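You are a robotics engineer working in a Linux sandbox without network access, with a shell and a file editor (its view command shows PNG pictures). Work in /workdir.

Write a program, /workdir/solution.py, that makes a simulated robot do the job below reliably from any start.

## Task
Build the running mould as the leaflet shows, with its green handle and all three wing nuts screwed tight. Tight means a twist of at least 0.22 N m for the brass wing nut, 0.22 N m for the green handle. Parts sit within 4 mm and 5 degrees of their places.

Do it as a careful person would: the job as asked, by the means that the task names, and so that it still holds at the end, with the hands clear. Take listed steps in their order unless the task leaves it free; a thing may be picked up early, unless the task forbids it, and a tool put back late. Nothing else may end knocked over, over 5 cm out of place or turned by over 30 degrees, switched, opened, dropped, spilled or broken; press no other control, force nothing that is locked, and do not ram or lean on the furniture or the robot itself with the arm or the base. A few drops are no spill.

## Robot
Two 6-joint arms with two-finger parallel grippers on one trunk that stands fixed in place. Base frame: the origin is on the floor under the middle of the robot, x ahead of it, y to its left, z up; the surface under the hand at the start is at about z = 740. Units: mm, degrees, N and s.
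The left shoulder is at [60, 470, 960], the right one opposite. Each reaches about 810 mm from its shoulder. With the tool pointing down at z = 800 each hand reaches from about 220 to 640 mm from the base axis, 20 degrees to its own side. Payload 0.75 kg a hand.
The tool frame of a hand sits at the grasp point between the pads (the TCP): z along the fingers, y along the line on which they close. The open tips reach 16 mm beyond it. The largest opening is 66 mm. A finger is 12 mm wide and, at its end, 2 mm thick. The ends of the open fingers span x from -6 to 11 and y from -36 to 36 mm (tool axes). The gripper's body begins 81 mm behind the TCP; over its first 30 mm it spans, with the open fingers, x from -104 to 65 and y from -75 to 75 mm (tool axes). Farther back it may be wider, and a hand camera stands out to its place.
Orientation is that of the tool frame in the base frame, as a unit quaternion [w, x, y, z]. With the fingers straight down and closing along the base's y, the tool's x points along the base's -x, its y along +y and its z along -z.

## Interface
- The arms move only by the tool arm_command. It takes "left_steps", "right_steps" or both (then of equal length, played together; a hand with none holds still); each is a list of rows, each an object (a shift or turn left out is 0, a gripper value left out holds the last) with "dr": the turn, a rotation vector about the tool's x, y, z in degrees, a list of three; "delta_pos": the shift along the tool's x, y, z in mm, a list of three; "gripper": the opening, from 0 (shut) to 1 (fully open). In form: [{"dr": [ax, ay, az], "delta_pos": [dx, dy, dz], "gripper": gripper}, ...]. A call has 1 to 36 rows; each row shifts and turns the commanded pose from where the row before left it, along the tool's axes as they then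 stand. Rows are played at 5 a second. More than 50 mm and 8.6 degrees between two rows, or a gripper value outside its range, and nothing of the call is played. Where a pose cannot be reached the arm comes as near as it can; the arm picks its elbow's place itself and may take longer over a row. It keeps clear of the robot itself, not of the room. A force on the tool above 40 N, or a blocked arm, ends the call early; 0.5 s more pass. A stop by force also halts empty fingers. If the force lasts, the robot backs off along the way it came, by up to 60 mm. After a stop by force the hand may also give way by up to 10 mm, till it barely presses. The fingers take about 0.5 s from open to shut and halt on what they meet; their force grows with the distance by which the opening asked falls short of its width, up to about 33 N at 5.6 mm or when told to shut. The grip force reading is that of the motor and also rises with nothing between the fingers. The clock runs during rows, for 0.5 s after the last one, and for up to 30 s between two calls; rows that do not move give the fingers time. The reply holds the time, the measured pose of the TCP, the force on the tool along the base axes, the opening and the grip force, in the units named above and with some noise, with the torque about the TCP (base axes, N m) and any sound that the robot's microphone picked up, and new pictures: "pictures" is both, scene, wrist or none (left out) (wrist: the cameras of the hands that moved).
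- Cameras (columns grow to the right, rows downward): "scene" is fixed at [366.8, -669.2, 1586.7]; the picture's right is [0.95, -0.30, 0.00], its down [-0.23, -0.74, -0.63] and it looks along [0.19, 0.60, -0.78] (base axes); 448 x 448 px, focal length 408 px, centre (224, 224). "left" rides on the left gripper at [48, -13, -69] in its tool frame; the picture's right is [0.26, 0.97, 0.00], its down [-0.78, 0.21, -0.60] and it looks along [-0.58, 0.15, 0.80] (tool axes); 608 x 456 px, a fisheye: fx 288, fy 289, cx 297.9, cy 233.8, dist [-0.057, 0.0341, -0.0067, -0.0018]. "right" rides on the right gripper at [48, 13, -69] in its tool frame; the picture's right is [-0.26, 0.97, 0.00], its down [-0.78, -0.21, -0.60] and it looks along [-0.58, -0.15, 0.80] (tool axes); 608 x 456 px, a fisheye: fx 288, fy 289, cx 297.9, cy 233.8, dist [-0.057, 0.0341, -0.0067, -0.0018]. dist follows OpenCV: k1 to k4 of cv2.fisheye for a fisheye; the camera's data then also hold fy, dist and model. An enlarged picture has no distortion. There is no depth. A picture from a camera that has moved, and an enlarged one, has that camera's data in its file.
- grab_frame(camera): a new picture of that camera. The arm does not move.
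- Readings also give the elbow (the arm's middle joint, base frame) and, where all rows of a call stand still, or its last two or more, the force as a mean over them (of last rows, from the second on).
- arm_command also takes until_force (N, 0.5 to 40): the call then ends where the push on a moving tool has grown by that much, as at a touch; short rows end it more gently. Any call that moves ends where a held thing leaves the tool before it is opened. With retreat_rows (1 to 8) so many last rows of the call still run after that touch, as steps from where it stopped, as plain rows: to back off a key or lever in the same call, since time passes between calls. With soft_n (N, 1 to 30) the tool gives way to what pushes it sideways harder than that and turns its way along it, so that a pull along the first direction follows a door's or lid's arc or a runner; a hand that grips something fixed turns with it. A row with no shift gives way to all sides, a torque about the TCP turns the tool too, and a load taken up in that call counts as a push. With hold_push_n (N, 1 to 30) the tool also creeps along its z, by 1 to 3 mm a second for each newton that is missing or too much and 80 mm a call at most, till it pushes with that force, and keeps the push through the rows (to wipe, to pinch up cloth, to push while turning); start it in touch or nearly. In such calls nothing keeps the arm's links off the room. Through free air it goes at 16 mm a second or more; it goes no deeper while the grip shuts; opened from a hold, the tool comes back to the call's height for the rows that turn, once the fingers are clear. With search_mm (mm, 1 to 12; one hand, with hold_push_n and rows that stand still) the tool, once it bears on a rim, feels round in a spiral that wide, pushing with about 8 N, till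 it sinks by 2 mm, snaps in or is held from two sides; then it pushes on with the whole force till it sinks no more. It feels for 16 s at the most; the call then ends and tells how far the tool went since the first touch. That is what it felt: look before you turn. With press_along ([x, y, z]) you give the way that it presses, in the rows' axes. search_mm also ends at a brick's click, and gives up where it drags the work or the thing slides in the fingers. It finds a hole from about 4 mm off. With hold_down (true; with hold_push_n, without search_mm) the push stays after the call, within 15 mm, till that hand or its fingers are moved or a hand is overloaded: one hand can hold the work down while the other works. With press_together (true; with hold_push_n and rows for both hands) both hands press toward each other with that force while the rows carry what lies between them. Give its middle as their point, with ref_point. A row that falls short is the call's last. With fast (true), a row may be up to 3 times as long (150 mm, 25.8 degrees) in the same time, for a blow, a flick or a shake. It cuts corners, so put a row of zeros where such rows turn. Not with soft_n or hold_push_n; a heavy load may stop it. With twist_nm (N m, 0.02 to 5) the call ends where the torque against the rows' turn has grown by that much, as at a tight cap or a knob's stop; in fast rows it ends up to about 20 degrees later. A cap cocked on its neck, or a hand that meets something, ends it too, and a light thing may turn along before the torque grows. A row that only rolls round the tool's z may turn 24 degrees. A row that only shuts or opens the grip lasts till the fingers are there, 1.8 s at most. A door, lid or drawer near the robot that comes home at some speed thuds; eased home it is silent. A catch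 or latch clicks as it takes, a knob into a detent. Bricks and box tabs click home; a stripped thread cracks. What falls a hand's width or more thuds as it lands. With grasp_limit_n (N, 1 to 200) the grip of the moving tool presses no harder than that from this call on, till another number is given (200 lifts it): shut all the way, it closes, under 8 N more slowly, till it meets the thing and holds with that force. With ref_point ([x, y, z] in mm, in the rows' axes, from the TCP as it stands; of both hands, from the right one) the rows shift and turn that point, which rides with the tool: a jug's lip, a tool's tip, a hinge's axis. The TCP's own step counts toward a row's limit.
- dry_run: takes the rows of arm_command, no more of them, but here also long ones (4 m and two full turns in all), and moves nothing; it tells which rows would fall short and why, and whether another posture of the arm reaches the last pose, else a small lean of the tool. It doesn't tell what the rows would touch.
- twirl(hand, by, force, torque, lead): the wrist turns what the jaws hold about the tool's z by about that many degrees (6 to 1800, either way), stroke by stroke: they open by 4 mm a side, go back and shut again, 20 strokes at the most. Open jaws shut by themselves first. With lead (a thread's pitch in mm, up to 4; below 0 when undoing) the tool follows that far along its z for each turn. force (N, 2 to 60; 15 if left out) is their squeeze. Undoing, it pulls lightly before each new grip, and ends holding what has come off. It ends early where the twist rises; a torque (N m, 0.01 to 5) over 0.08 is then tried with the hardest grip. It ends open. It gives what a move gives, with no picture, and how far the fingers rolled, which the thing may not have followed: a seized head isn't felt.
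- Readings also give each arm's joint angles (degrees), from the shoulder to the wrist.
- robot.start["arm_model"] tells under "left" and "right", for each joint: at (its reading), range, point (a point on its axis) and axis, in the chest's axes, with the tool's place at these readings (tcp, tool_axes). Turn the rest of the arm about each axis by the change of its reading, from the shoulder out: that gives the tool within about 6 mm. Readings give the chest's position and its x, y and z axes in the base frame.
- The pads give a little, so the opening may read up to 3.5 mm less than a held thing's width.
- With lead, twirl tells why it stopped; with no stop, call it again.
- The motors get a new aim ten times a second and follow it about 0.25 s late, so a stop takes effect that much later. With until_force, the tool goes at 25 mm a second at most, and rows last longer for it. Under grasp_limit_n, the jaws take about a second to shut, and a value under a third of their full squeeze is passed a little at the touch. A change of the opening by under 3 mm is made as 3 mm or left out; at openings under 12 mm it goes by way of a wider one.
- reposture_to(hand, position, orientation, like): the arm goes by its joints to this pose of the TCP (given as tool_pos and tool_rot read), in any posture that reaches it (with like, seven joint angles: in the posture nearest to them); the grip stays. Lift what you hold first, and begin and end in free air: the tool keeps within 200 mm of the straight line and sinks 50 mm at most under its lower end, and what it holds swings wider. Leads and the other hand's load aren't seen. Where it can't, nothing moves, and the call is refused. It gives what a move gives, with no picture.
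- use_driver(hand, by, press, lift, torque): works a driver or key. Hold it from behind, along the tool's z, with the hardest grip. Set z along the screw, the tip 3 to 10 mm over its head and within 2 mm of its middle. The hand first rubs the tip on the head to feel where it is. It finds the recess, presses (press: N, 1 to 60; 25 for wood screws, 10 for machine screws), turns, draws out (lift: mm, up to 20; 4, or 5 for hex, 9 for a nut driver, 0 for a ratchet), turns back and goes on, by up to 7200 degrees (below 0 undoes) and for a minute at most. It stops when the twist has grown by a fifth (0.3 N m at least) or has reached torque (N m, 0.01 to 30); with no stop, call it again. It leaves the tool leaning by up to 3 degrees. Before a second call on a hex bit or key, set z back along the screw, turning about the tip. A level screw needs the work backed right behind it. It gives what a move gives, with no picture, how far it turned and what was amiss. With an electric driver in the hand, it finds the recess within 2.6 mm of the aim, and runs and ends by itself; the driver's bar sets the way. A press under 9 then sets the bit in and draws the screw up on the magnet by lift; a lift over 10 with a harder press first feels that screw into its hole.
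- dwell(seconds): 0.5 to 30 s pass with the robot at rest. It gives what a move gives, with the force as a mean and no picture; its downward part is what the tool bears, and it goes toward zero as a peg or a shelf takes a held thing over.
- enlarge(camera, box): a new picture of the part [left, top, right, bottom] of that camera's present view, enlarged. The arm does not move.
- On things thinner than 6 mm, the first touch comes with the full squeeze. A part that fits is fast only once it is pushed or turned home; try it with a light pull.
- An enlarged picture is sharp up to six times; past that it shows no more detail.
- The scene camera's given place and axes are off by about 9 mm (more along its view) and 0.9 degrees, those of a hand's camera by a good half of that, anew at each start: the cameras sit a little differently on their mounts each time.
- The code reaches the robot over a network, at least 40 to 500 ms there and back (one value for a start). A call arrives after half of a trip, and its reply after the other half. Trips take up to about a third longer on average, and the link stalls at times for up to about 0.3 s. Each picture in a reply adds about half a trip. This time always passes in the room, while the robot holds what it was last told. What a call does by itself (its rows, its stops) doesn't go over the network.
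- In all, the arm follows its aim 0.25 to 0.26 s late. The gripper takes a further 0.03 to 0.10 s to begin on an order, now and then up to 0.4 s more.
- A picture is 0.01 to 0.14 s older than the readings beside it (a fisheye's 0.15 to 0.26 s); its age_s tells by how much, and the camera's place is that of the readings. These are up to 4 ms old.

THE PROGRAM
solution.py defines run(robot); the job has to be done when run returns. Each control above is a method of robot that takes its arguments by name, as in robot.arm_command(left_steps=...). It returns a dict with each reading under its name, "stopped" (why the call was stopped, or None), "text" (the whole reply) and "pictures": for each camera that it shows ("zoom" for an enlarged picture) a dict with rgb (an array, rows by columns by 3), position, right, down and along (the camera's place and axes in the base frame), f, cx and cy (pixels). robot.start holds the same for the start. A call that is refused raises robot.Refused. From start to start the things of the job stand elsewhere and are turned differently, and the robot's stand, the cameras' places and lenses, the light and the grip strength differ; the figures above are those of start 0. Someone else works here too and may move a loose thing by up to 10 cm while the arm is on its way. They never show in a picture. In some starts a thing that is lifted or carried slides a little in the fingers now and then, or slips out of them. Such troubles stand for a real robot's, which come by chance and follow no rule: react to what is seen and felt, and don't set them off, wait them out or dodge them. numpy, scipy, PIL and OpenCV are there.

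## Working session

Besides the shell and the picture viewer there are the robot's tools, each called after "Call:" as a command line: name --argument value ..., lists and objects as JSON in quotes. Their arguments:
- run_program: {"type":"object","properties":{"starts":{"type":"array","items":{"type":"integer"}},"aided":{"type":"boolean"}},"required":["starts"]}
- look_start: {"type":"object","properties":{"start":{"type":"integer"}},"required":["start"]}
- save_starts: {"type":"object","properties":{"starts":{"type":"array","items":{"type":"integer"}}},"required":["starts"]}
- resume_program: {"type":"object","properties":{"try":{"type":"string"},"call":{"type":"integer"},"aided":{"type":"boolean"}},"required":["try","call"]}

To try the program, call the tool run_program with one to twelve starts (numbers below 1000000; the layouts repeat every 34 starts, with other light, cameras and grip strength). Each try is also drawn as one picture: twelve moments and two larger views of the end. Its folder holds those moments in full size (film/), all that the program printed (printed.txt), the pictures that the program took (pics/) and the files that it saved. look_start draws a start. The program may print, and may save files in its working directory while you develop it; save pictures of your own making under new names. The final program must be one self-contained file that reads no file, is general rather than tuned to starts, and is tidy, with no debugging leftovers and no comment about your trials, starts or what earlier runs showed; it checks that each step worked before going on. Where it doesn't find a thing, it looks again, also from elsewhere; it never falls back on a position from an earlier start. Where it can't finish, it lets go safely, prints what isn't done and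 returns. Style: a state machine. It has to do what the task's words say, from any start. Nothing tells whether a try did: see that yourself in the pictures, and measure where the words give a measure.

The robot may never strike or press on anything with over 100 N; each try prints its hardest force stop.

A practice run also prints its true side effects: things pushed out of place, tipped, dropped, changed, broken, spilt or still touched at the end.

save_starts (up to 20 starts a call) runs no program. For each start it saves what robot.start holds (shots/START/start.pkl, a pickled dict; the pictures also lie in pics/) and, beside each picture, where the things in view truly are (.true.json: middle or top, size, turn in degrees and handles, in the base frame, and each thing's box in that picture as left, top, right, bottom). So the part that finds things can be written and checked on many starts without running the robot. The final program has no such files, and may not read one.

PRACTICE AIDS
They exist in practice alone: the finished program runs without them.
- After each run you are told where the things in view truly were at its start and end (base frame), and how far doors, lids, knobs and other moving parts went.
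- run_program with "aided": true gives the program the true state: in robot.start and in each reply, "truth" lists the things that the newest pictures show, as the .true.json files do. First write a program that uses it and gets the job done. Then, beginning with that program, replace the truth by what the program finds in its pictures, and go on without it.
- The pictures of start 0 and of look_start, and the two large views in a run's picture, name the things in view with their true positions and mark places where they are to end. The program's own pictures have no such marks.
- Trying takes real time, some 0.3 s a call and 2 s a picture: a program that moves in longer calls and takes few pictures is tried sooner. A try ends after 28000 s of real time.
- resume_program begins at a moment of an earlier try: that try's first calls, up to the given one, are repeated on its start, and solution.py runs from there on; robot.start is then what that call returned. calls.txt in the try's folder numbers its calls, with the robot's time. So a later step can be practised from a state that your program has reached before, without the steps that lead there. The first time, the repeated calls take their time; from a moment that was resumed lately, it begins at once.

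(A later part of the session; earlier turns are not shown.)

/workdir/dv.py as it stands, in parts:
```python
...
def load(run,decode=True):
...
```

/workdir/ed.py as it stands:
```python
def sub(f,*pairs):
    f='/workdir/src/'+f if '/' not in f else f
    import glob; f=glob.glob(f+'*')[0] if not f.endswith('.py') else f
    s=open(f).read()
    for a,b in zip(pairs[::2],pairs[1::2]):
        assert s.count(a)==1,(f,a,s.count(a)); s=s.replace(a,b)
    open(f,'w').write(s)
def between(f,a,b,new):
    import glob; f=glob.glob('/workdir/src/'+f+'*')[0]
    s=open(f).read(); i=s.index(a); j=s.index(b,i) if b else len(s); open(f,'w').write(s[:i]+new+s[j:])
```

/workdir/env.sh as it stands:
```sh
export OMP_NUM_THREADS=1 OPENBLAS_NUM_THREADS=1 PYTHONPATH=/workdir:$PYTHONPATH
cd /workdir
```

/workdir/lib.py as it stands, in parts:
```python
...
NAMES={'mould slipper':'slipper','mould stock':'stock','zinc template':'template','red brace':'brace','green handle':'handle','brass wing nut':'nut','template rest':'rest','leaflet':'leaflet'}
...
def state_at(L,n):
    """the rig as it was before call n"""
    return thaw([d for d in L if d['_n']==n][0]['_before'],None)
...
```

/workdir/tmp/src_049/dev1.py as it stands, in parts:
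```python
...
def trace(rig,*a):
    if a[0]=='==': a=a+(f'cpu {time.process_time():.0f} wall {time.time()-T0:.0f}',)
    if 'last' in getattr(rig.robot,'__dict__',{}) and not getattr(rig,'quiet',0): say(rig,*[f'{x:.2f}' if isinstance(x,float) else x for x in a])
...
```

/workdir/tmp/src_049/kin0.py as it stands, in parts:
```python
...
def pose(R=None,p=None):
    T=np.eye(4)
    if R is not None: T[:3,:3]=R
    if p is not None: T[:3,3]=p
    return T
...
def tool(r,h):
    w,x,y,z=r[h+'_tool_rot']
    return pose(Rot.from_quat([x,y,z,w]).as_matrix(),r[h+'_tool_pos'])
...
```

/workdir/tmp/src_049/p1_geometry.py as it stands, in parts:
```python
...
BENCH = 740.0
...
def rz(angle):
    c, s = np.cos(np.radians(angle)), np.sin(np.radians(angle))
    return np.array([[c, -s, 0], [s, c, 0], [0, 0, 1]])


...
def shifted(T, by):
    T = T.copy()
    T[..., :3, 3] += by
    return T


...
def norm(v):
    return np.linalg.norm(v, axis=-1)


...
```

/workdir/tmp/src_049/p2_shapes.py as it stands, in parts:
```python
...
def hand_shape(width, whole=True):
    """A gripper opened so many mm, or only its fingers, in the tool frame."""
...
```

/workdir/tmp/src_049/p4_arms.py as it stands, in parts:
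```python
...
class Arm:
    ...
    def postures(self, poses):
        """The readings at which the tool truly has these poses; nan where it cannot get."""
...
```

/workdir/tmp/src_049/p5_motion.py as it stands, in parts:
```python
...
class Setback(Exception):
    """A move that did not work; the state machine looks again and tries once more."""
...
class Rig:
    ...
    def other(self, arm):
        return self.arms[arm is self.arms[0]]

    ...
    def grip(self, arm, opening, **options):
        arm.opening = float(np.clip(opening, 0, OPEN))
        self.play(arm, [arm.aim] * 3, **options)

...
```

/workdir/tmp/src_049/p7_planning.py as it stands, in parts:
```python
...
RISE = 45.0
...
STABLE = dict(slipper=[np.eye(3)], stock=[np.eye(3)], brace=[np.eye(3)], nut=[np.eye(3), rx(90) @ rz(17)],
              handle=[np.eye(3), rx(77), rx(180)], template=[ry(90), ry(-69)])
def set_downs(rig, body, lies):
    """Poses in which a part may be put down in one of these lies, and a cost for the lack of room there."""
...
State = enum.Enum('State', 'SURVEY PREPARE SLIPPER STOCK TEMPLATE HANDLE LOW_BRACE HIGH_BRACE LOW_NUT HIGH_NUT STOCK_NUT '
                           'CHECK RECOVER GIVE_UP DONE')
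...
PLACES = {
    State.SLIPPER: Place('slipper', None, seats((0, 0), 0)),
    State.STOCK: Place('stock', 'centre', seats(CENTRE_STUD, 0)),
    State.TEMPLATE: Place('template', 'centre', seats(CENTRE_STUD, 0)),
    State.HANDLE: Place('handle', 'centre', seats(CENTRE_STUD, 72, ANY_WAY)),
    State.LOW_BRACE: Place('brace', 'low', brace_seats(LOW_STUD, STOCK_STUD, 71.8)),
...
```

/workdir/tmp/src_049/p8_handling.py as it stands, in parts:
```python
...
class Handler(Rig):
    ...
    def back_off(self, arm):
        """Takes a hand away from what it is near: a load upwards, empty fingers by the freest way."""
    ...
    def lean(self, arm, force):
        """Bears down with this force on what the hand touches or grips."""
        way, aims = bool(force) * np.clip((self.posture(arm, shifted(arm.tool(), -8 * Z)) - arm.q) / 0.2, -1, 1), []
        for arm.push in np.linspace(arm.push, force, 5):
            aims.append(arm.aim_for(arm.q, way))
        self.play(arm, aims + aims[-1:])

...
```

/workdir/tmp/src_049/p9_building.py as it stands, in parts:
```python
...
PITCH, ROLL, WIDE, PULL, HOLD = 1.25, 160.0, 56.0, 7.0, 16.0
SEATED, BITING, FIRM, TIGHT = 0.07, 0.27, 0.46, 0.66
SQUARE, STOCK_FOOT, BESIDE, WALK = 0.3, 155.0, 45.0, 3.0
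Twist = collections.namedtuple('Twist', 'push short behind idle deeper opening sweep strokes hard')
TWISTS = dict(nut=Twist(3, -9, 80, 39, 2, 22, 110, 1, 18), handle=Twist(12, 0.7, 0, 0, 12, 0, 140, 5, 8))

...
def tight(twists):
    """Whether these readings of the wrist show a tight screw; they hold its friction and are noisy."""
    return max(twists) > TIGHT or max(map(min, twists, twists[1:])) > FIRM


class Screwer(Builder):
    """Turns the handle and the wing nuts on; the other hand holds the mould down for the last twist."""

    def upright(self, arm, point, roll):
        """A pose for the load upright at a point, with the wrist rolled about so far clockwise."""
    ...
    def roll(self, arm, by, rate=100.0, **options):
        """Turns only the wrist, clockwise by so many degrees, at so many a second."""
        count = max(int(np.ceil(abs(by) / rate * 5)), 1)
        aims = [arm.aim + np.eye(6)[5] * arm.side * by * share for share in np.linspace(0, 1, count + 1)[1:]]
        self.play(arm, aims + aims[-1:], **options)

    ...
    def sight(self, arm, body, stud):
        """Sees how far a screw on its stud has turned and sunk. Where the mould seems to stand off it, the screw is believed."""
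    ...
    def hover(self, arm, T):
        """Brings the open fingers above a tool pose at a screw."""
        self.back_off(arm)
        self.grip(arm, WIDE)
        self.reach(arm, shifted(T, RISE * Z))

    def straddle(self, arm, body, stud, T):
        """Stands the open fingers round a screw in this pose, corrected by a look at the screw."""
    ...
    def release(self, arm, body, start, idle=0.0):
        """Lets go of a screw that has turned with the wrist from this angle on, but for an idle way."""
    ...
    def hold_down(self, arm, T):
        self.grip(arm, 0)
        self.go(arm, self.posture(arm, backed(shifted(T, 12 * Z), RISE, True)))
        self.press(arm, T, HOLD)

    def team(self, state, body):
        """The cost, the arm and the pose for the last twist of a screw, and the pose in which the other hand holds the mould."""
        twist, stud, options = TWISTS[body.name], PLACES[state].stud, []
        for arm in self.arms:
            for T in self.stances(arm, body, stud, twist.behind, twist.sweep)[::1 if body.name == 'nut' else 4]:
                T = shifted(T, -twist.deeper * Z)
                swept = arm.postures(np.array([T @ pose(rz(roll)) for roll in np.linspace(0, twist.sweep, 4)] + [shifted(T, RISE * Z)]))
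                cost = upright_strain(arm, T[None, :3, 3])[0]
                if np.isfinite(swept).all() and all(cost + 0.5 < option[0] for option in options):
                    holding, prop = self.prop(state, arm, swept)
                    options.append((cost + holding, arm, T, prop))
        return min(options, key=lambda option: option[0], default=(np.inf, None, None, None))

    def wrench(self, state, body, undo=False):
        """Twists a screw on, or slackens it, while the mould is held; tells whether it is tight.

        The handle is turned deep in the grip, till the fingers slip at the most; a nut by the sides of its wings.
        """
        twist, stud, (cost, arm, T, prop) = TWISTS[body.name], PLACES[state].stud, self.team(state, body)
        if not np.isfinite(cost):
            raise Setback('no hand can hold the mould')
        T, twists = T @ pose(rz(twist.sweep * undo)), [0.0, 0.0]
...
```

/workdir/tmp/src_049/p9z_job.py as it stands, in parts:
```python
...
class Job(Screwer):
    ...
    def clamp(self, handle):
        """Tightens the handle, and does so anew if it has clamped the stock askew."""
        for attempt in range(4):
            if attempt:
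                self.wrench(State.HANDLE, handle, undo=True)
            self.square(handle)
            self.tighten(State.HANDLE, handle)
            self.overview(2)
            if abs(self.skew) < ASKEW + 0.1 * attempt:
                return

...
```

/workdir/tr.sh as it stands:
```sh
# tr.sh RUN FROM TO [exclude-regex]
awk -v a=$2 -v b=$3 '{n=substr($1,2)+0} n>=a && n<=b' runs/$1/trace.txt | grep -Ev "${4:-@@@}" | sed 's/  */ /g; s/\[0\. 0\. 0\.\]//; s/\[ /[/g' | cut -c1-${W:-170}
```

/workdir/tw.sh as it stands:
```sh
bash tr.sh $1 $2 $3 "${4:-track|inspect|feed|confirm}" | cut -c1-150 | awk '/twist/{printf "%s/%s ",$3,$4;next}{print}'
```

```bash
. /workdir/env.sh; cd /workdir; timeout 300 python - <<'E'
from lib import *
L=dv.load('052_start42',False)
for d in L:
    if 700<=d['_n']<=760 and d['_name']=='arm_command':
        t={NAMES[x['name']]:x for x in d.get('truth') or []}
        print(d['_n'],d['left_width'],d['left_grip_force'],d['left_joint angles'][-1],np.array(d['left_tool_pos']),d['left_force'],d['left_wrist_torque'],t['handle']['yaw'],t['handle']['centre'],t['slipper']['yaw'],t['template']['yaw'] if 'template' in t else '')
print(t['handle'])
E
```

```text
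700 31.5 20.3 126.5 [389.2  52.6 837. ] [-0.2, -1.0, 2.9] [0.05, 0.09, 0.33] -163.0 [386.0, 46.0, 834.0] 90.0 91.0
701 31.5 19.9 122.3 [389.6  53.3 836.9] [1.7, -1.9, 2.6] [0.07, 0.06, 0.31] -163.0 [386.0, 46.0, 834.0] 90.0 91.0
702 31.5 19.7 122.3 [389.6  53.2 836.9] [-1.6, 1.3, -0.1] [-0.12, -0.26, -0.02] -164.0 [386.0, 46.0, 834.0] 90.0 91.0
703 56.4 0.1 122.3 [389.7  53.1 836.8] [4.9, -5.7, -0.2] [0.08, -0.01, 0.01] -164.0 [386.0, 46.0, 834.0] 90.0 91.0
704 56.4 0.1 153.2 [389.3  54.2 836.2] [-0.6, 1.1, -0.7] [-0.05, -0.02, -0.1] -164.0 [386.0, 46.0, 834.0] 90.0 91.0
705 56.4 0.1 153.2 [389.3  54.1 836.3] [0.1, 0.2, -1.0] [-0.03, 0.02, -0.05] -164.0 [386.0, 46.0, 834.0] 90.0 91.0
707 56.4 0.1 151.9 [388.8  52.2 842.1] [4.3, -3.1, -1.1] [0.09, 0.02, 0.04] -164.0 [386.0, 46.0, 834.0] 90.0 91.0
708 56.4 0.0 151.9 [389.4  52.8 842.1] [0.7, 0.0, -1.5] [-0.02, -0.05, -0.03] -164.0 [386.0, 46.0, 834.0] 90.0 91.0
709 56.4 0.0 151.9 [390.3  51.4 843.1] [3.8, -4.5, -1.4] [0.09, 0.02, -0.04] -164.0 [386.0, 46.0, 834.0] 90.0 91.0
710 56.4 0.1 151.9 [390.4  51.  843.3] [4.2, -4.7, -0.3] [0.1, 0.0, -0.04] -164.0 [386.0, 46.0, 834.0] 90.0 91.0
711 33.3 20.1 152.0 [389.2  51.3 843.2] [1.0, -1.5, 0.8] [0.05, 0.07, -0.09] -164.0 [386.0, 47.0, 834.0] 90.0 91.0
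712 33.0 20.3 152.0 [389.4  51.3 842.6] [-2.1, 2.3, 1.8] [-0.08, -0.05, 0.01] -164.0 [386.0, 47.0, 834.0] 90.0 91.0
713 32.7 19.9 148.5 [389.3  51.7 842.1] [2.3, -2.2, 3.2] [0.04, 0.04, 0.27] -164.0 [386.0, 47.0, 834.0] 90.0 91.0
714 32.7 19.9 144.9 [389.3  51.8 841.8] [-1.6, 0.4, 2.2] [-0.08, -0.05, 0.31] -166.0 [386.0, 47.0, 834.0] 90.0 90.0
715 32.7 20.0 140.8 [389.3  52.2 841.7] [-0.6, 0.8, 2.0] [-0.1, -0.04, 0.31] -168.0 [386.0, 47.0, 834.0] 90.0 90.0
716 32.7 20.6 137.2 [389.5  52.7 841.4] [-2.3, 3.0, 1.4] [-0.12, -0.08, 0.33] -169.0 [386.0, 47.0, 834.0] 90.0 90.0
717 32.4 19.5 132.6 [389.6  52.5 840.9] [0.7, -1.4, 3.1] [0.06, 0.03, 0.3] -169.0 [386.0, 47.0, 834.0] 90.0 90.0
718 32.4 20.1 129.0 [389.7  53.  840.7] [-0.9, 1.6, 1.5] [-0.11, -0.07, 0.26] -169.0 [386.0, 47.0, 834.0] 90.0 90.0
719 32.1 19.8 124.9 [389.9  53.  840.2] [2.1, -1.5, 2.3] [0.06, 0.04, 0.28] -169.0 [386.0, 47.0, 834.0] 90.0 90.0
720 32.1 19.7 124.8 [389.8  53.  840.2] [1.2, -2.2, 0.4] [0.1, 0.06, 0.07] -169.0 [386.0, 47.0, 834.0] 90.0 90.0
721 56.1 0.1 124.8 [389.9  52.9 840.3] [0.9, -1.0, -1.3] [0.04, -0.01, 0.02] -169.0 [386.0, 47.0, 834.0] 90.0 90.0
722 56.1 0.0 152.9 [390.   53.2 840.4] [1.0, -0.4, -1.7] [0.08, 0.01, -0.08] -169.0 [386.0, 47.0, 834.0] 90.0 90.0
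723 56.1 0.0 153.0 [390.   53.1 840.5] [0.6, -1.7, -0.8] [0.05, -0.02, -0.07] -169.0 [386.0, 47.0, 834.0] 90.0 90.0
725 56.1 0.1 153.0 [390.   49.3 839.3] [4.3, -5.0, 0.1] [0.1, 0.04, 0.01] -169.0 [386.0, 47.0, 834.0] 90.0 90.0
726 56.1 0.1 153.0 [389.2  50.2 838.5] [2.3, -2.2, -0.6] [0.06, 0.05, 0.01] -169.0 [386.0, 47.0, 834.0] 90.0 90.0
727 31.8 19.7 153.0 [389.4  50.2 838.6] [1.6, -2.0, 0.3] [0.14, -0.04, 0.02] -169.0 [386.0, 47.0, 834.0] 90.0 90.0
728 31.8 19.6 153.0 [389.4  50.3 838.6] [1.5, -2.5, 6.5] [0.09, 0.03, 0.0] -169.0 [386.0, 47.0, 834.0] 90.0 90.0
729 31.8 19.9 149.7 [389.4  50.4 838.1] [-0.7, 0.7, 3.5] [-0.03, 0.01, 0.28] -169.0 [386.0, 47.0, 834.0] 90.0 90.0
730 31.5 19.3 145.7 [389.2  50.4 837.7] [-0.2, 0.8, 2.7] [-0.04, 0.03, 0.27] -169.0 [386.0, 47.0, 834.0] 90.0 90.0
731 31.2 18.6 141.7 [389.2  50.7 837.3] [-1.1, 0.1, 1.7] [-0.02, -0.07, 0.21] -169.0 [386.0, 47.0, 834.0] 90.0 90.0
732 31.5 19.2 137.8 [389.2  51.7 837. ] [-3.5, 2.3, 0.9] [-0.1, -0.09, 0.31] -169.0 [386.0, 47.0, 834.0] 90.0 90.0
733 31.5 18.6 133.7 [389.3  51.6 836.6] [1.8, -2.3, 3.7] [0.08, 0.06, 0.32] -170.0 [386.0, 47.0, 834.0] 90.0 90.0
734 31.2 18.9 129.7 [389.7  51.9 836.4] [-1.8, 2.3, 1.1] [0.03, 0.06, 0.28] -170.0 [386.0, 47.0, 834.0] 90.0 90.0
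735 31.2 18.0 125.9 [389.8  51.7 836. ] [2.5, -1.6, 4.0] [0.08, 0.05, 0.24] -170.0 [386.0, 47.0, 834.0] 90.0 90.0
736 30.9 17.9 121.8 [389.6  51.9 835.5] [1.9, -1.6, 2.1] [0.04, 0.02, 0.25] -170.0 [386.0, 47.0, 834.0] 90.0 90.0
737 31.2 18.3 117.8 [389.9  52.2 835.6] [-3.0, 5.0, -0.2] [-0.18, -0.15, 0.35] -170.0 [386.0, 47.0, 834.0] 90.0 90.0
738 31.2 18.4 113.8 [390.2  52.4 835.4] [-1.1, 0.8, 2.2] [0.02, 0.08, 0.32] -170.0 [386.0, 47.0, 834.0] 90.0 90.0
739 31.2 18.4 113.8 [390.1  52.4 835.3] [1.1, -2.4, 0.5] [0.16, 0.07, 0.01] -170.0 [386.0, 47.0, 834.0] 90.0 90.0
740 56.1 0.1 113.8 [390.2  52.2 835.4] [-2.4, 1.7, -0.7] [0.03, -0.02, 0.04] -170.0 [386.0, 47.0, 834.0] 90.0 90.0
741 56.1 0.1 153.0 [390.5  52.1 835.6] [3.4, -4.0, -0.1] [0.08, 0.05, -0.03] -170.0 [386.0, 47.0, 834.0] 90.0 90.0
742 56.1 0.1 153.0 [390.5  52.2 835.7] [3.4, -4.1, -0.1] [0.04, 0.04, -0.08] -170.0 [386.0, 47.0, 834.0] 90.0 90.0
744 56.1 0.1 153.1 [387.2  51.3 850.8] [0.1, 0.2, -0.7] [0.0, -0.04, 0.01] -170.0 [386.0, 47.0, 834.0] 90.0 90.0
745 56.1 0.0 153.1 [389.6  50.3 850.8] [2.9, -3.7, -0.8] [0.01, -0.03, 0.01] -170.0 [386.0, 47.0, 834.0] 90.0 90.0
746 56.1 0.0 153.1 [389.2  51.  850.9] [2.7, -4.7, -0.5] [0.1, 0.02, -0.02] -170.0 [386.0, 47.0, 834.0] 90.0 90.0
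747 34.5 19.4 153.1 [389.5  50.7 850.9] [1.2, -2.2, -0.7] [-0.06, -0.23, 0.02] -170.0 [386.0, 47.0, 834.0] 90.0 90.0
748 34.5 20.0 153.1 [389.5  50.8 851. ] [-4.0, 5.2, 4.8] [-0.11, -0.19, 0.02] -170.0 [386.0, 47.0, 834.0] 90.0 90.0
749 34.5 20.1 149.9 [389.4  51.2 850.7] [-3.5, 4.0, 4.0] [-0.12, -0.09, 0.35] -170.0 [386.0, 47.0, 834.0] 90.0 90.0
750 34.2 19.7 146.1 [389.3  51.3 850.3] [-0.5, 0.7, 5.8] [0.03, 0.05, 0.27] -170.0 [386.0, 47.0, 834.0] 90.0 90.0
751 34.2 20.3 142.1 [389.3  51.1 849.9] [2.0, -2.6, 7.5] [0.02, 0.05, 0.26] -170.0 [386.0, 47.0, 834.0] 90.0 90.0
752 34.2 19.7 138.2 [389.5  50.5 849.4] [1.6, -2.8, 9.6] [0.07, 0.11, 0.33] -170.0 [386.0, 47.0, 834.0] 90.0 90.0
753 34.5 20.1 133.9 [389.3  51.3 849.2] [1.6, -0.7, 6.4] [0.06, 0.11, 0.34] -170.0 [386.0, 47.0, 834.0] 90.0 90.0
754 34.5 19.3 129.8 [389.3  51.2 849. ] [-0.3, 1.1, 5.0] [0.01, 0.05, 0.33] -170.0 [386.0, 47.0, 834.0] 90.0 90.0
755 34.5 20.0 126.2 [389.3  51.2 848.7] [1.3, -3.7, 6.1] [0.05, 0.08, 0.26] -170.0 [386.0, 47.0, 834.0] 90.0 90.0
756 34.5 20.1 126.1 [389.5  51.2 848.6] [0.4, -0.4, -0.9] [0.1, 0.04, 0.01] -170.0 [386.0, 47.0, 834.0] 90.0 90.0
757 56.4 0.1 126.1 [389.7  51.  848.7] [0.4, -1.3, -0.8] [0.08, 0.01, 0.01] -170.0 [386.0, 47.0, 834.0] 90.0 90.0
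758 56.4 0.1 153.1 [390.4  51.  849.3] [1.6, -1.6, 0.2] [0.01, 0.02, -0.06] -170.0 [386.0, 47.0, 834.0] 90.0 90.0
759 56.4 0.1 153.1 [390.3  50.9 849.3] [0.6, -1.2, -0.5] [-0.01, -0.06, -0.09] -170.0 [386.0, 47.0, 834.0] 90.0 90.0
{'name': 'green handle', 'centre': [386.0, 47.0, 834.0], 'size': [36.0, 36.0, 44.0], 'yaw': -170.0, 'tilt': 0, 'foot_top_z': [812.0, 856.0]}
```

```bash
. /workdir/env.sh; cd /workdir; for s in 36 39 44 45 46 49 51 52 53 54; do awk '/== .*NUT/{f=1} /walked/{k=0} f&&/ twist /{k++; if(k<=3) {s+=$4;n++}} END{printf "%.3f ", s/n}' runs/049_start$s/trace.txt; done; echo; cat ed.py; for s in 36 52; do bash tw.sh 049_start$s 900 2000 "track|inspect|feed|confirm|sight|stroke|nut [lr]|pressing|thread|wider|pull" | cut -c1-330; done
```

```text
0.072 0.076 0.062 0.058 0.076 0.066 0.070 0.068 0.058 0.041 
def sub(f,*pairs):
    f='/workdir/src/'+f if '/' not in f else f
    import glob; f=glob.glob(f+'*')[0] if not f.endswith('.py') else f
    s=open(f).read()
    for a,b in zip(pairs[::2],pairs[1::2]):
        assert s.count(a)==1,(f,a,s.count(a)); s=s.replace(a,b)
    open(f,'w').write(s)
def between(f,a,b,new):
    import glob; f=glob.glob('/workdir/src/'+f+'*')[0]
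    s=open(f).read(); i=s.index(a); j=s.index(b,i) if b else len(s); open(f,'w').write(s[:i]+new+s[j:])
9.84/0.05 19.71/0.07 29.44/0.04 39.25/0.19 48.94/0.43 52.85/0.49 56.70/0.56 60.79/0.66 64.05/0.73 [1099] walked [-0.3 -1.43]
[1105] == HIGH_NUT cpu 226 wall 3005
[1118] == RECOVER cpu 227 wall 3028
[1198] in place? 0.14 [-0.76 -0.41 2.36]
[1198] doubt nut 0.34 0.62 [4.11 1.13 2.71 -0.85 31.02 -1.17]
[1198] == HIGH_NUT cpu 233 wall 3174
[1222] taker sees 0.64 [0.52 -0.18 -1.01 1.47 -0.24 1.09]
[1225] taker sees 0.66 [-0.14 -0.96 -1.07 -0.19 -1.72 0.32]
9.58/0.13 19.67/0.07 30.03/0.05 39.37/0.23 48.80/0.37 53.06/0.45 56.27/0.57 60.89/0.60 64.59/0.73 [1395] walked [-0.73 -0.31]
[1401] == STOCK_NUT cpu 245 wall 3826
[1417] == RECOVER cpu 247 wall 3861
[1497] in place? 0.15 [-0.7 -0.21 3.55]
[1497] doubt nut 0.00 0.80 [47.77 -28.37 3.25 12.91 -19.45 -18.94]
[1497] == STOCK_NUT cpu 254 wall 4021
[1519] taker sees 0.68 [1.41 -0.16 -1.22 -2.88 1.72 -0.05]
[1524] taker sees 0.62 [-0.19 -0.64 1.11 -0.04 2.25 1.34]
[1533] == RECOVER cpu 258 wall 4139
[1614] in place? 0.09 [-0.25 -0.92 3. ]
[1614] doubt nut 0.12 0.65 [6.7 8.84 18.64 -63.09 -166.95 2.64]
[1614] == STOCK_NUT cpu 277 wall 4304
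[1641] taker sees 0.65 [0.17 -0.89 -0.19 -2.88 0.66 0.87]
[1645] taker sees 0.68 [-0.24 0.07 0.2 -0.49 0.17 0.68]
9.85/0.04 19.84/0.06 29.73/0.10 39.51/0.16 49.44/0.13 59.27/0.16 [1800] walked [-2.6 2.24]
9.98/0.07 19.92/0.06 29.59/0.09 39.66/0.12 49.47/0.00 59.78/0.12 69.52/0.20 79.61/0.17 89.25/0.22 99.59/0.19 109.28/0.21 [1835] walked [-1.43 0.83]
9.64/0.04 19.43/0.11 29.73/0.10 39.11/0.18 49.40/0.24 59.11/0.24 68.92/0.34 73.11/0.37 77.10/0.41 80.49/0.51 84.30/0.54 88.22/0.63 92.33/0.78 [1870] walked [-0.95 -0.99]
[1876] == CHECK cpu 292 wall 5154
[1885] STOCK 0.67 [-0.35 0.98 0.27 0.15 -0.13 -0.14]
[1885] TEMPLATE 0.66 [-1.25 1.08 0.82 0.12 -0. 0.06]
[1885] HANDLE 0.72 [0.24 -0.13 -0.29 0.65 -0.24 -0.04]
[1885] LOW_BRACE 0.76 [-0.44 -0.47 0.17 0.05 -0.63 -0. ]
[1885] HIGH_BRACE 0.69 [1.04 0.32 1.35 -0.19 0.42 -0.02]
[1885] LOW_NUT 0.60 [-0.2 -0.44 0.45 0.47 0.02 0.12]
[1885] HIGH_NUT 0.67 [0.44 -0.07 0.66 1.09 -0.1 0.47]
[1885] STOCK_NUT 0.72 [-0.86 0.12 -0.05 0.17 -0.06 0.07]
[902] brace rG(386,-158|t1)
[907] observer 6.87 [-78.55 -208.65 91.06]
[982] == LOW_NUT cpu 228 wall 2427
[1007] taker sees 0.71 [0.36 0.2 -1.82 -1.74 3.2 1.28]
[1010] taker sees 0.71 [0.26 0.04 -0.04 -1.03 0.78 0.13]
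9.56/0.10 19.69/0.08 29.71/0.04 39.24/0.23 48.68/0.42 52.72/0.46 56.60/0.54 60.61/0.64 65.20/0.46 [1181] walked [3.55 1.14]
[1187] == HIGH_NUT cpu 241 wall 2933
9.77/0.08 19.83/0.06 29.42/0.06 39.58/0.27 48.51/0.45 52.91/0.51 56.61/0.60 60.55/0.67 [1368] walked [0.36 0.59]
[1374] == STOCK_NUT cpu 251 wall 3436
[1402] taker sees 0.61 [1.82 -0.5 0.05 -0.96 7.08 0.08]
[1405] taker sees 0.65 [0. -0.63 -0.1 0.75 1.22 -0.58]
9.49/0.07 19.86/0.05 29.49/0.10 39.12/0.17 49.57/0.21 59.28/0.26 69.31/0.25 79.08/0.24 89.09/0.30 93.24/0.27 102.97/0.33 [1602] walked [1.6 -1.36]
9.61/0.05 19.48/0.04 29.59/0.08 39.48/0.19 48.81/0.40 53.18/0.41 56.71/0.55 60.30/0.58 64.31/0.67 [1638] walked [1.17 -2.72]
[1644] == CHECK cpu 267 wall 4213
[1653] STOCK 0.61 [-0.17 0.41 0.35 1.02 -0.14 0.49]
[1653] TEMPLATE 0.70 [0.03 1.47 0.88 1.92 -0.56 0.32]
[1653] HANDLE 0.73 [0.17 -0.81 -0.1 0.12 0.07 -0.03]
[1653] LOW_BRACE 0.74 [0.21 -0.77 0.1 -0.25 0.7 0.06]
[1653] HIGH_BRACE 0.71 [0.98 0.75 0.17 -0.47 0.15 -0.13]
[1653] LOW_NUT 0.55 [0. -0.37 -0.58 0.14 -0.3 -0.02]
[1653] HIGH_NUT 0.72 [0.11 0.07 1.05 0.79 1.03 0.38]
[1653] STOCK_NUT 0.64 [0.11 0.36 -0.54 0.08 0.15 0.09]
```

```bash
. /workdir/env.sh; cd /workdir; python - <<'E'
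from ed import *
sub('p9_',"SEATED, BITING, FIRM, TIGHT = 0.07, 0.27, 0.46, 0.66","SEATED, BITING, FIRM, TIGHT = 0.07, 0.28, 0.42, 0.66",
"'push short behind idle deeper opening sweep strokes hard'","'push short behind idle depths opening sweep strokes hard'",
"TWISTS = dict(nut=Twist(3, -9, 80, 39, 2, 22, 110, 1, 18), handle=Twist(12, 0.7, 0, 0, 12, 0, 140, 5, 8))",
"TWISTS = dict(nut=Twist(3, -9, 80, 39, [2] * 6, 22, 110, 1, 18), handle=Twist(12, 0.7, 0, 0, [0, 7.5, 0, 7.5, 0], 0, 140, 5, 9))",
"""                T = shifted(T, -twist.deeper * Z)
                swept = arm.postures(np.array([T @ pose(rz(roll)) for roll in np.linspace(0, twist.sweep, 4)] + [shifted(T, RISE * Z)]))
""","""                deepest = shifted(T, -max(twist.depths) * Z)
                swept = arm.postures(np.array([deepest @ pose(rz(roll)) for roll in np.linspace(0, twist.sweep, 4)] + [shifted(T, RISE * Z)]))
""")
between('p9_',"    def wrench(",None,'''    def wrench(self, state, body, depth, undo=False):
        """Twists a screw on, or slackens it, while the mould is held; returns the wrist's readings.

        The handle is turned in the grip, till the fingers slip at the most; a nut by the sides of its wings.
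        """
        twist, stud, (cost, arm, T, prop) = TWISTS[body.name], PLACES[state].stud, self.team(state, body)
        if not np.isfinite(cost):
            raise Setback('no hand can hold the mould')
        T, twists = shifted(T, -depth * Z) @ pose(rz(twist.sweep * undo)), [0.0, 0.0]
        self.hover(arm, T)
        self.hold_down(self.other(arm), prop)
        for _ in range(2 if undo else twist.strokes):
            self.straddle(arm, body, stud, T)
            self.grip(arm, twist.opening)
            self.lean(arm, twist.push / 2 * (not twist.opening))
            start, place = arm.q[5], arm.tool()[:2, 3]
            while not spent(twists, twist) and abs(arm.q[5] - start) < twist.sweep - 8 and norm(arm.tool()[:2, 3] - place) < WALK:
                if not self.other(arm).push:
                    self.lean(self.other(arm), HOLD)
                self.roll(arm, -22 if undo else 4 if arm.twist > BITING else 10, 25)
                twists.append(arm.twist)
                trace(self, 'twist', arm.side * (arm.q[5] - start), arm.twist, arm.width)
            trace(self, 'walked', arm.tool()[:2, 3] - place)
            self.release(arm, body, start, twist.idle)
            if spent(twists, twist) or tight(twists):
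                break
        self.sight(arm, body, stud)
        self.back_off(arm)
        self.back_off(self.other(arm))
        return twists

    def tighten(self, state, body):
        """Twists till a screw is well tight, or has long withstood all that slipping fingers can give at several depths."""
        twist, twists = TWISTS[body.name], []
        for depth in twist.depths:
            twists += self.wrench(state, body, depth)
            if tight(twists):
                return
        if sum(reading > BITING for reading in twists) < 2 * twist.hard:
            raise Setback(f'the {body.name} does not get tight')
''')
sub('p9_','''    return max(twists) > TIGHT or max(map(min, twists, twists[1:])) > FIRM
''','''    return max(twists) > TIGHT or max(map(min, twists, twists[1:])) > FIRM


def spent(twists, twist):
    """Whether it would gain nothing to twist on."""
    return twists[-1] > TIGHT or sum(reading > BITING for reading in twists) >= twist.hard
''')
sub('p9z',"self.wrench(State.HANDLE, handle, undo=True)","self.wrench(State.HANDLE, handle, 0, undo=True)")
E
bash tr.sh 049_start45 60 200 "track|inspect|feed|site\?" | cut -c1-220; sed -n 75,400p src/p7_planning.py
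```

```text
[72] leaf 0.60 stoc 0.88 slip 0.74 brac 0.87 brac 0.84 temp 0.64 rest 0.72 hand 0.60 nut 0.77 nut 0.76 nut 0.72 []
[72] leaf 0.60 stoc 0.88 slip 0.74 brac 0.87 brac 0.84 temp 0.64 rest 0.72 hand 0.60 nut 0.77 nut 0.76 nut 0.72 []
[72] == PREPARE cpu 76 wall 518
[72] site [340. 40.] -60.00 (131.53094331731143, 122.49272343636088)
[72] == SLIPPER cpu 120 wall 748
[72] slipper rS(440,-46|t0) rG(340,40|t0)
[76] confirm slipper 0.65 [0.53 -0.45 -0.01 -0.04 0.07 0.03]
[80] confirm slipper 0.53 [0.17 0.11 -0.09 0.11 0.13 0. ]
[85] slipper rG(340,40|t0)
[98] confirm slipper 0.67 [-0.19 1.03 -0.01 0.05 -0.05 0.02]
[98] template lS(317,306|t20) lD(336,203|t21)
[104] confirm template 0.85 [1.64 -0.33 -1.89 0.42 -1.52 -0.25]
[108] confirm template 0.85 [-0.28 0.12 0.49 0.12 0.11 0.05]
[116] template 
[116] Stuck set_slipper:2698>make_room:2687>put_aside:2690>bring:2076 : there is no free way to move the template
[116] == RECOVER cpu 126 wall 848
[151] doubt handle 0.43 0.64 [1.01 0.32 0.1 -1.05 0.53 -7.98]
[151] == SLIPPER cpu 130 wall 936
[151] template 
[151] Stuck set_slipper:2698>make_room:2687>put_aside:2690>bring:2076 : there is no free way to move the template
[151] == RECOVER cpu 132 wall 939
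[185] doubt leaflet 0.54 0.52 [0.15 -0.13 -0.03 -0.07 -0.18 -0.06]
[185] == SLIPPER cpu 136 wall 1020
[185] template 
[185] Stuck set_slipper:2698>make_room:2687>put_aside:2690>bring:2076 : there is no free way to move the template
[185] == RECOVER cpu 137 wall 1022
[194] confirm template 0.47 [-5.62 -8.15 14.22 -0.05 5.87 0.64]


RISE = 45.0
COMFORT = np.array([30, 9, 30, 50, 30, 45])


def leeway(q):
    return np.minimum(q - LIMITS[:, 0], LIMITS[:, 1] - q)


def strain(arm, tools, aloft=False, fine=False):
    """How awkward it is for the arm to come down to these tool poses; inf where it cannot. Fine work needs a bent elbow."""
    q, above = arm.postures(tools), arm.postures(backed(tools, RISE, aloft))
    cost = (ramp(leeway(q), COMFORT, 0) ** 2).sum(-1) + (np.abs(q - above).max(-1) / 40) ** 2 + (q[..., 3] / 170) ** 2
    cost = cost + np.where(fine, np.maximum(65 - q[..., 2], 0) / 18, np.maximum(45 - q[..., 2], 0) / 14) ** 2
    return np.where(np.isfinite(cost) & (leeway(q) > COMFORT / 15).all(-1), cost, np.inf)


def grasp_strain(arm, grasp, poses, aloft=False, fine=False):
    """The strain of a grasp on a part at these poses; inf where the fingers would meet the bench."""
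    tools, cost = poses @ grasp.T, np.full(len(poses), np.inf)
    aloft, fine = np.broadcast_arrays(aloft, fine, cost)[:2]
    heights = (tools[:, 2, :3] @ hand_shape(round(grasp.opening)).corners.T).min(1) + tools[:, 2, 3] - BENCH
    usable = (heights > 0.3) & (aloft | (np.abs(tools[:, 2, 1]) < grasp.slant))
    cost[usable] = strain(arm, tools[usable], aloft[usable], fine[usable])
    return cost


def tightness(arm, T, opening, bodies, ghosts=(), aloft=False, part=None):
    """A cost for how near the hand comes to things on its way to a pose; inf if it is too near, or meets the part it is after."""
    least = FAR
    for back in (0, 20, RISE):
        tool = backed(T, back, aloft)
        q, hand = arm.postures(tool), arm.hand(tool, opening)
        if np.isnan(q).any() or part and separation(hand, part) < 1.5:
            return np.inf
        least = min(least, room(arm, q, [hand], bodies) - back / 10,
                    *(min(separation(hand, ghost), limb_gap(arm.limbs(q), ghost)) - 18 for ghost in ghosts))
    return 2 * ramp(least, 10, 1) ** 2 if least > 1 else np.inf


def aliases(body):
    """The poses that a part has as well; a round part's x axis is made level."""
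    if body.name != 'handle':
        return np.array([body.T, body.T @ pose(rx(180), [0, 0, 11.6])][:2 if body.name == 'brace' else 1])
    axis = body.T[:3, 2]
    if abs(axis[2]) > 0.9:
        return np.array([body.T @ pose(rz(yaw)) for yaw in range(0, 360, 15)])
    return frame(axis, Z, body.T[:3, 3])[None]


def picking_cost(rig, body, others):
    """The cost of the easiest grasp on a part as it lies among others."""
    poses, best = aliases(body), np.inf
    options = [(cost + dislike(rig, body, grasp), arm, T, grasp) for arm in rig.arms for grasp in GRASPS[body.name]
               for cost, T in zip(grasp_strain(arm, grasp, poses), poses)]
    for cost, arm, T, grasp in sorted(options, key=lambda option: option[0]):
        if cost < best:
            best = min(best, cost + tightness(arm, T @ grasp.T, grasp.opening, others, part=body.at(T)))
    return best


GRID = 5.0
GRID_SIZE = ((WORK_AREA[1] - WORK_AREA[0]) / GRID).astype(int) + 40


def cells(points):
    return np.clip(np.rint((points[..., :2] - WORK_AREA[0]) / GRID).astype(np.int32) + 20, 0, GRID_SIZE - 1)


def look_up(table):
    return lambda points: table[tuple(np.moveaxis(cells(points), -1, 0))]


def heights(solids):
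    """A map of the bench with the tops of these convex solids."""
    table = np.zeros(GRID_SIZE, np.float32)
    for corners in sorted(solids, key=lambda corners: corners[:, 2].max()):
        cv2.fillConvexPoly(table, cv2.convexHull(cells(corners)[:, ::-1].copy()), corners[:, 2].max())
    return table


def skyline(bodies, ghosts):
    """A function of places on the bench: how high a hand has to stay there."""
    tables = [cv2.dilate(heights([apply(body.T, hull) for body in group for hull in body.shape.hulls]), disc(size)) + margin
              for group, size, margin in ((bodies, 3, 3), (ghosts, 9, 20))]
    return look_up(np.maximum(*tables))


def free_room(bench, bodies):
    """Functions of places on the bench: how far from its rim, and how far from these bodies."""
    masks = heights([bench.corners]) > 0, heights([apply(body.T, body.shape.corners) for body in bodies]) == 0
    return [look_up(GRID * np.minimum(cv2.distanceTransform(mask.astype(np.uint8), cv2.DIST_L2, 5), 100)) for mask in masks]


def lying_about(shape, turns, step):
    """Poses all over the near part of the bench."""
    places = np.mgrid[220:640:step, -560:561:step, :1].reshape(3, -1).T
    return np.vstack([shifted(np.repeat(resting(shape, R, np.zeros(2))[None], len(places), 0), places) for R in turns])


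STABLE = dict(slipper=[np.eye(3)], stock=[np.eye(3)], brace=[np.eye(3)], nut=[np.eye(3), rx(90) @ rz(17)],
              handle=[np.eye(3), rx(77), rx(180)], template=[ry(90), ry(-69)])


def set_downs(rig, body, lies):
    """Poses in which a part may be put down in one of these lies, and a cost for the lack of room there."""
    poses = lying_about(body.shape, [rz(yaw) @ R for R in lies for yaw in range(0, 360, 30)], 40)
    rim, things = free_room(rig.bench, rig.others(body) + rig.reserved + [TRUNK])
    points = spread(poses, probes(body.name)[1][:30])
    rim, things = rim(points).min(1), things(points).min(1)
    cost = 1.5 * ramp(things, 100, 10) ** 2 + ramp(rim, 50, 10) ** 2 + norm(poses[:, :2, 3] - body.centre[:2]) / 700
    return poses[(rim > 15) & (things > 15)], cost[(rim > 15) & (things > 15)]


@functools.cache
def meeting_poses(name):
    """Poses in the air between the arms, where one hand may take a part from the other."""
    turns = Rotation.random(900, rng=0).as_matrix()
    places = np.random.default_rng(0).uniform([300, -50, BENCH + 170], [460, 50, BENCH + 240], (len(turns), 3))
    return np.array([pose(R, p - R @ SHAPES[name].centre) for R, p in zip(turns, places)])


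@functools.cache
def clash(giving, taking):
    """A cost for how close two hands come with these grasps on one part."""
    giver, taker = (Body('', hand_shape(round(g.opening)), g.T) for g in (giving, taking))
    least = min(separation(giver.at(shifted(giver.T, -a * giver.T[:3, 2])), taker.at(shifted(taker.T, -b * taker.T[:3, 2])))
                for a, b in ((0, 0), (20, 0), (0, 20)))
    return 2 * ramp(least, 25, 6) ** 2 if least > 6 else np.inf


START, GOAL, DOWN, AIR = range(4)
OVERHEAD = dict(slipper=45 * Z, stock=86 * Z, template=90 * Z + 40 * X, brace=56 * Z, nut=35 * Z, handle=35 * Z)
PASSING = dict(template=2, brace=2, stock=2, nut=6)
TAKERS = {name: WING_TIPS if name == 'nut' else [grasp for grasp in grasps if grasp.final] for name, grasps in GRASPS.items()}
DEAD_END = 24.0
Step = collections.namedtuple('Step', 'arm kind T grasp')


class Plan:
    """The cheapest chain of grasps, set-downs and handovers that takes a part to one of its goals.

    Each step is an arm with a grasp on the part at a pose. Collisions are checked only along the
    cheapest chain, and then the search is repeated, till a chain holds. Ghosts are what will stand
    on the bench when the part is needed, and some parts will be gone by then. A plan that puts the
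    part aside is carried out before that, and ends at its first set-down.
    """

    def __init__(self, rig, body, goals, goal_costs=0.0, ghosts=(), aside=False, gone=()):
        self.rig, self.body, self.ghosts, self.aside, self.gone = rig, body, ghosts, aside, gone
        self.holder = next((k for k, arm in enumerate(rig.arms) if arm.load is body), None)
        self.grasps = GRASPS[body.name] + [arm.grasp for arm in rig.arms if arm.load is body]
        downs, down_costs = set_downs(rig, body, STABLE[body.name])
        groups = [aliases(body), np.array(goals), downs,
                  meeting_poses(body.name)[:None if body.name in PASSING else 0]]
        self.poses, self.kind = np.vstack(groups), np.repeat(range(4), [len(group) for group in groups])
        self.extra = np.zeros(len(self.poses))
        self.extra[self.kind == GOAL], self.extra[self.kind == DOWN] = goal_costs, down_costs
        self.cost = np.empty((2, len(self.poses), len(self.grasps)), np.float32)
        goal, overhead = self.kind == GOAL, groups[GOAL] @ pose(None, OVERHEAD[body.name])
        for (k, arm), (index, grasp) in itertools.product(enumerate(rig.arms), enumerate(self.grasps)):
            cost = grasp_strain(arm, grasp, self.poses, self.kind == AIR, goal & (body.name != 'slipper'))
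            cost[goal] += np.where(grasp.final & (leeway(arm.postures(overhead @ grasp.T)) > 3).all(1), 0, np.inf)
            self.cost[k, :, index] = cost + (dislike(rig, body, grasp) if grasp in GRASPS[body.name] else 0)
        self.prune()
        self.checked = set()
        self.total, self.steps = self.search()

    def prune(self):
        """Rules out the set-downs at which the hand would plainly be among other things."""
        roof = skyline(self.rig.others(self.body, *self.gone) + [TRUNK], self.ghosts)
        for index, grasp in enumerate(self.grasps):
            nodes = np.flatnonzero((self.kind == DOWN) & np.isfinite(self.cost[..., index]).any(0))
            points = spread(self.poses[nodes] @ grasp.T, hand_shape(round(grasp.opening)).skin[::20])
            self.cost[:, nodes[(points[..., 2] < roof(points)).any(1)], index] = np.inf

    def cheapest(self):
        """The cheapest chain as far as is known: its cost, and the arm, pose and grasp of each step, as numbers."""
        count, cost = len(GRASPS[self.body.name]), self.cost
        ends, air = np.flatnonzero((self.kind == GOAL) | (self.kind == DOWN)), np.flatnonzero(self.kind == AIR)
        passing = np.full((2, len(self.grasps), count), np.inf)
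        takers = [index for index, grasp in enumerate(GRASPS[self.body.name]) if grasp in TAKERS[self.body.name]]
        for (k, given), taken in itertools.product(np.argwhere(np.isfinite(cost[:, air]).any(1)), takers):
            passing[k, given, taken] = PASSING[self.body.name] + clash(self.grasps[given], self.grasps[taken])
            if np.isfinite(passing[k, given, taken]):
                passing[k, given, taken] += (cost[k, air, given] + cost[1 - k, air, taken]).min()
        lying, legs = np.where(self.kind == GOAL, self.extra, np.inf), []
        for first in [False] * 3 + [True]:
            if first and self.aside:
                lying = np.where(self.kind == DOWN, np.minimum(lying, self.extra + DEAD_END), np.inf)
            putting = (cost[:, ends] + lying[ends, None]).min(1)
            once = np.minimum(putting, (passing + putting[::-1, None, :count]).min(2))
            holding = np.minimum(putting, (passing + once[::-1, None, :count]).min(2))
            legs.append((lying, putting, once, holding))
            lying = np.where(self.kind == GOAL, lying, self.extra + 2 + (cost + holding[:, None])[..., :count].min((0, 2)))

        node, chain = lying[self.kind == START].argmin(), []
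        total = lying[node] if self.holder is None else holding[self.holder, count]
        for lying, putting, once, holding in legs[::-1] if np.isfinite(total) else []:
            if chain or self.holder is None:
                k, index = np.unravel_index((cost[:, node] + holding)[:, :count].argmin(), (2, count))
                chain.append((k, node, index))
            else:
                k, index = self.holder, count
            for now, then in ((holding, once), (once, putting)):
                if now[k, index] < putting[k, index]:
                    taken = (passing[k, index] + then[1 - k, :count]).argmin()
                    node = air[(cost[k, air, index] + cost[1 - k, air, taken]).argmin()]
                    chain += [(k, node, index), (1 - k, node, taken)]
                    k, index = 1 - k, taken
            node = ends[(cost[k, ends, index] + lying[ends]).argmin()]
            chain.append((k, node, index))
            if self.kind[node] == GOAL or self.aside and lying[node] == self.extra[node] + DEAD_END:
                break
        return total, chain

    def tightness(self, k, node, index):
        grasp, kind = self.grasps[index], self.kind[node]
        if self.ghosts and kind == GOAL:
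            return 0.0
        return tightness(self.rig.arms[k], self.poses[node] @ grasp.T, grasp.opening, self.rig.others(self.body, *self.gone),
                         self.ghosts if kind == DOWN or not self.aside else (), kind == AIR,
                         self.body.at(self.poses[node]) if grasp in GRASPS[self.body.name] else None)

    def search(self):
        """The cost and the steps of the cheapest chain that holds; no steps if there is none."""
        for _ in range(150):
            (total, chain), before = self.cheapest(), self.cost.copy()
            first = self.holder is None and not self.checked
            starts = [tuple(step) for step in np.argwhere(np.isfinite(self.cost[:, self.kind == START]))] if first else []
            for step in set(chain + starts) - self.checked:
                self.cost[step] += self.tightness(*step)
                self.checked.add(step)
            for given, taken in zip(chain, chain[1:]):
                if self.kind[given[1]] == AIR and given[0] != taken[0] and not self.can_meet(given, taken):
                    self.cost[:, given[1]] = np.inf
            if all(self.cost[step] < before[step] + 0.1 for step in chain):
                steps = [Step(self.rig.arms[k], self.kind[node], self.poses[node], self.grasps[index]) for k, node, index in chain]
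                return total, steps[:[step.kind for step in steps].index(DOWN) + 1] if self.aside and steps else steps
        return np.inf, []

    def can_meet(self, *steps):
        (giver, p), (taker, q) = ((self.rig.arms[k], self.rig.arms[k].postures(self.poses[node] @ self.grasps[index].T))
                                  for k, node, index in steps)
        return min(norm(giver.limbs(p)[:, None] - taker.limbs(q)).min() - 2 * LIMB, limb_gap(giver.limbs(p), taker.hand(taker.tool(q))),
                   limb_gap(taker.limbs(q), giver.hand(giver.tool(p)))) > 30


def touches(spots, tilts, random):
    """Tool poses, leaning at random between these tilts, in which shut fingertips touch one of the spots from above."""
    corners = hand_shape(0).corners
    while True:
        T = pose(rz(random.uniform(0, 360)) @ ry(180 - random.uniform(*tilts)) @ rz(random.uniform(0, 360))) @ pose(None, [-PAD_X, 0, -TIP])
        yield shifted(T, spots[random.integers(len(spots))] - apply(T, corners[corners[:, 2] == TIP])[:, 2].min() * Z)


FACES = dict(slipper=[(Z, [60, 0, 17.6]), (Z, [-60, 0, 17.6])], stock=[(-X, [-9, 55, 50]), (X, [9, 55, 50])],
             brace=[(-Z, [0, 0, 0]), (Z, [0, 0, 11.6]), (Y, [0, 12, 6])], template=[(X, [11.5, 83, 50]), (-X, [9.5, 83, 42])])
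WOODEN = ('slipper', 'stock', 'brace')
Slide = collections.namedtuple('Slide', 'arm T by pressing')


def slide_shifts(rig, body):
    """The shifts along the bench that take a part to where a hand can take it; the best first."""
    others, shifts, shares = rig.others(body), [], np.linspace(0, 1, 7)[1:]
    apart = np.array([separation(body, other) for other in others])
    for by in np.vstack([circle(length, 16) for length in (50, 80, 120, 160)]):
        way = [body.at(shifted(body.T, share * by)) for share in shares]
        clear = all((np.array([separation(twin, other) for other in others]) > np.minimum(apart + 0.2 * share * norm(by) - 1, 18)).all()
                    for twin, share in zip(way, shares))
        if clear and rig.bench.distance(apply(way[-1].T, body.shape.corners) + Z).max() < -10:
            barred = ramp(min((separation(way[-1], ghost) for ghost in rig.reserved), default=FAR), FAR, 20)
            shifts.append((picking_cost(rig, way[-1], others) + 2 * barred + norm(by) / 150, by))
    return [by for cost, by in sorted(shifts, key=lambda shift: shift[0]) if np.isfinite(cost)]


def slide_poses(rig, body, by, pressing):
    """Tool poses in which shut fingertips press on a part's upper face, or stand ready to push it through its middle."""
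    if pressing:
        faces = [apply(body.T, spot) for normal, spot in FACES.get(body.name, []) if body.T[2, :3] @ normal > 0.8]
        spots, probe, gaps = np.array(faces).reshape(-1, 3), 8 * Z, (3, FAR)
    else:
        line = apply(body.T, probes(body.name)[0]).mean(0) - np.outer(np.arange(-20, body.shape.radius + 40, 1.5), unit(by))
        spots, probe, gaps = np.vstack([np.insert(line[:, :2], 2, BENCH + z, 1) for z in (3.5, 6, 10)]), 0, (4, 9)
        spots = spots[np.abs(body.shape.distance(apply(inv(body.T), spots)) - 14) < 11]
    for T in itertools.islice(touches(spots, (0, 60), rig.random), min(600 * len(spots), 1500)):
        hand = Body('', hand_shape(0), shifted(T, probe))
        apart = separation(hand, body)
        ahead = (separation(hand.at(shifted(T, 3 * unit(by) + rise * Z)), body) for rise in (0, 3))
        if gaps[0] < apart < gaps[1] and (pressing or next(ahead) < apart - 1.6 and next(ahead) < apart + 0.3):
            yield T


def best_slide(rig, body):
    """How fingertips slide a part to where a hand can take it. Wood follows them if they press on it; the rest is better pushed."""
    shifts, others = slide_shifts(rig, body)[:12], rig.others(body)
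    for pressing, by in itertools.product((body.name in WOODEN, body.name not in WOODEN), shifts):
        tools = np.array(list(slide_poses(rig, body, by, pressing))).reshape(-1, 4, 4)
        options = [(cost, arm, T) for arm in rig.arms
                   for cost, T in zip(sum(strain(arm, shifted(tools, share * by), fine=True) for share in (0, 0.5, 1)), tools)]
        for cost, arm, T in sorted((option for option in options if np.isfinite(option[0])), key=lambda option: option[0])[:80]:
            if all(tightness(arm, shifted(T, share * by), 0, others, part=None if pressing or share else body) < 0.8 for share in (0, 0.3, 0.6, 1)):
                return Slide(arm, T, by, pressing)
    return None


# ---------------------------------------------------------------- where the parts belong

State = enum.Enum('State', 'SURVEY PREPARE SLIPPER STOCK TEMPLATE HANDLE LOW_BRACE HIGH_BRACE LOW_NUT HIGH_NUT STOCK_NUT '
                           'CHECK RECOVER GIVE_UP DONE')
Place = collections.namedtuple('Place', 'part stud seats')
Stud = collections.namedtuple('Stud', 'part top')
STUDS = dict(centre=Stud('slipper', [*CENTRE_STUD, 78.9]), low=Stud('slipper', [*LOW_STUD, 90.8]),
             high=Stud('slipper', [*HIGH_STUD, 102.8]), stock=Stud('stock', [*(STOCK_STUD - CENTRE_STUD), 102.7]))


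def seats(spot, z, yaws=(0,)):
    return np.array([pose(rz(yaw), [*spot, z]) for yaw in yaws])


def brace_seats(post, stud, z):
    return seats((post + stud)[:2] / 2, z, azimuth(stud - post) + np.array([0, 180]))


ANY_WAY = range(0, 360, 30)
```

```bash
. /workdir/env.sh; cd /workdir; bash tr.sh 049_start45 108 118 | cut -c1-220;  bash tr.sh 049_start45 186 260 "track|feed" | cut -c1-200; cat t_p.py; sed -n '/def carry/,/^    def [a-z]*(/p' src/p4_arms.py; timeout 200 python - <<'E'
from lib import *
L=dv.load('049_start45',False); rig=state_at(L,117); arm=rig.arms[0]; body=arm.load
P,c=set_downs(rig,body,STABLE['template']); g=arm.grasp
tools=P@g.T
h=(tools[:,2,:3]@hand_shape(round(g.opening)).corners.T).min(1)+tools[:,2,3]-BENCH
print(np.unique(h.round(1)),np.unique(np.abs(tools[:,2,1]).round(2)),g.slant,g.opening)
E
```

```text
[108] confirm template 0.85 [-0.28 0.12 0.49 0.12 0.11 0.05]
[116] inspect template 0.62 [-3.96 -5.08 -7.23 0.81 2.19 -2.49] 40.00 
[116] template 
[116] Stuck set_slipper:2698>make_room:2687>put_aside:2690>bring:2076 : there is no free way to move the template
[116] == RECOVER cpu 126 wall 848
[188] inspect template 0.59 [-0.09 -0.05 2.55 0.23 -1.3 -0.01] 39.80 
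[194] confirm template 0.47 [-5.62 -8.15 14.22 -0.05 5.87 0.64]
"""python t_p.py RUN CALL : plan for the pending part from that state"""
from lib import *
L=dv.load(sys.argv[1],False)
for n in sys.argv[2:]:
    r=state_at(L,int(n)); r.failures=collections.Counter(); st=r.pending(); b=r.part(st); t=time.time()
    p=Plan(r,b,r.seats(st)); print(st.name,round(p.total,1),show(p.steps),round(time.time()-t,1))
    def carry(self, body, hold):
        """Takes a body to sit in the fingers at this pose in the tool frame."""
        self.load, self.hold, self.grasp, body.T = body, hold, self.grasp.at(inv(hold)), self.tool() @ hold

    def base(self):
[-161.1   -1.3] [0.02 0.37] 0.75 58
```

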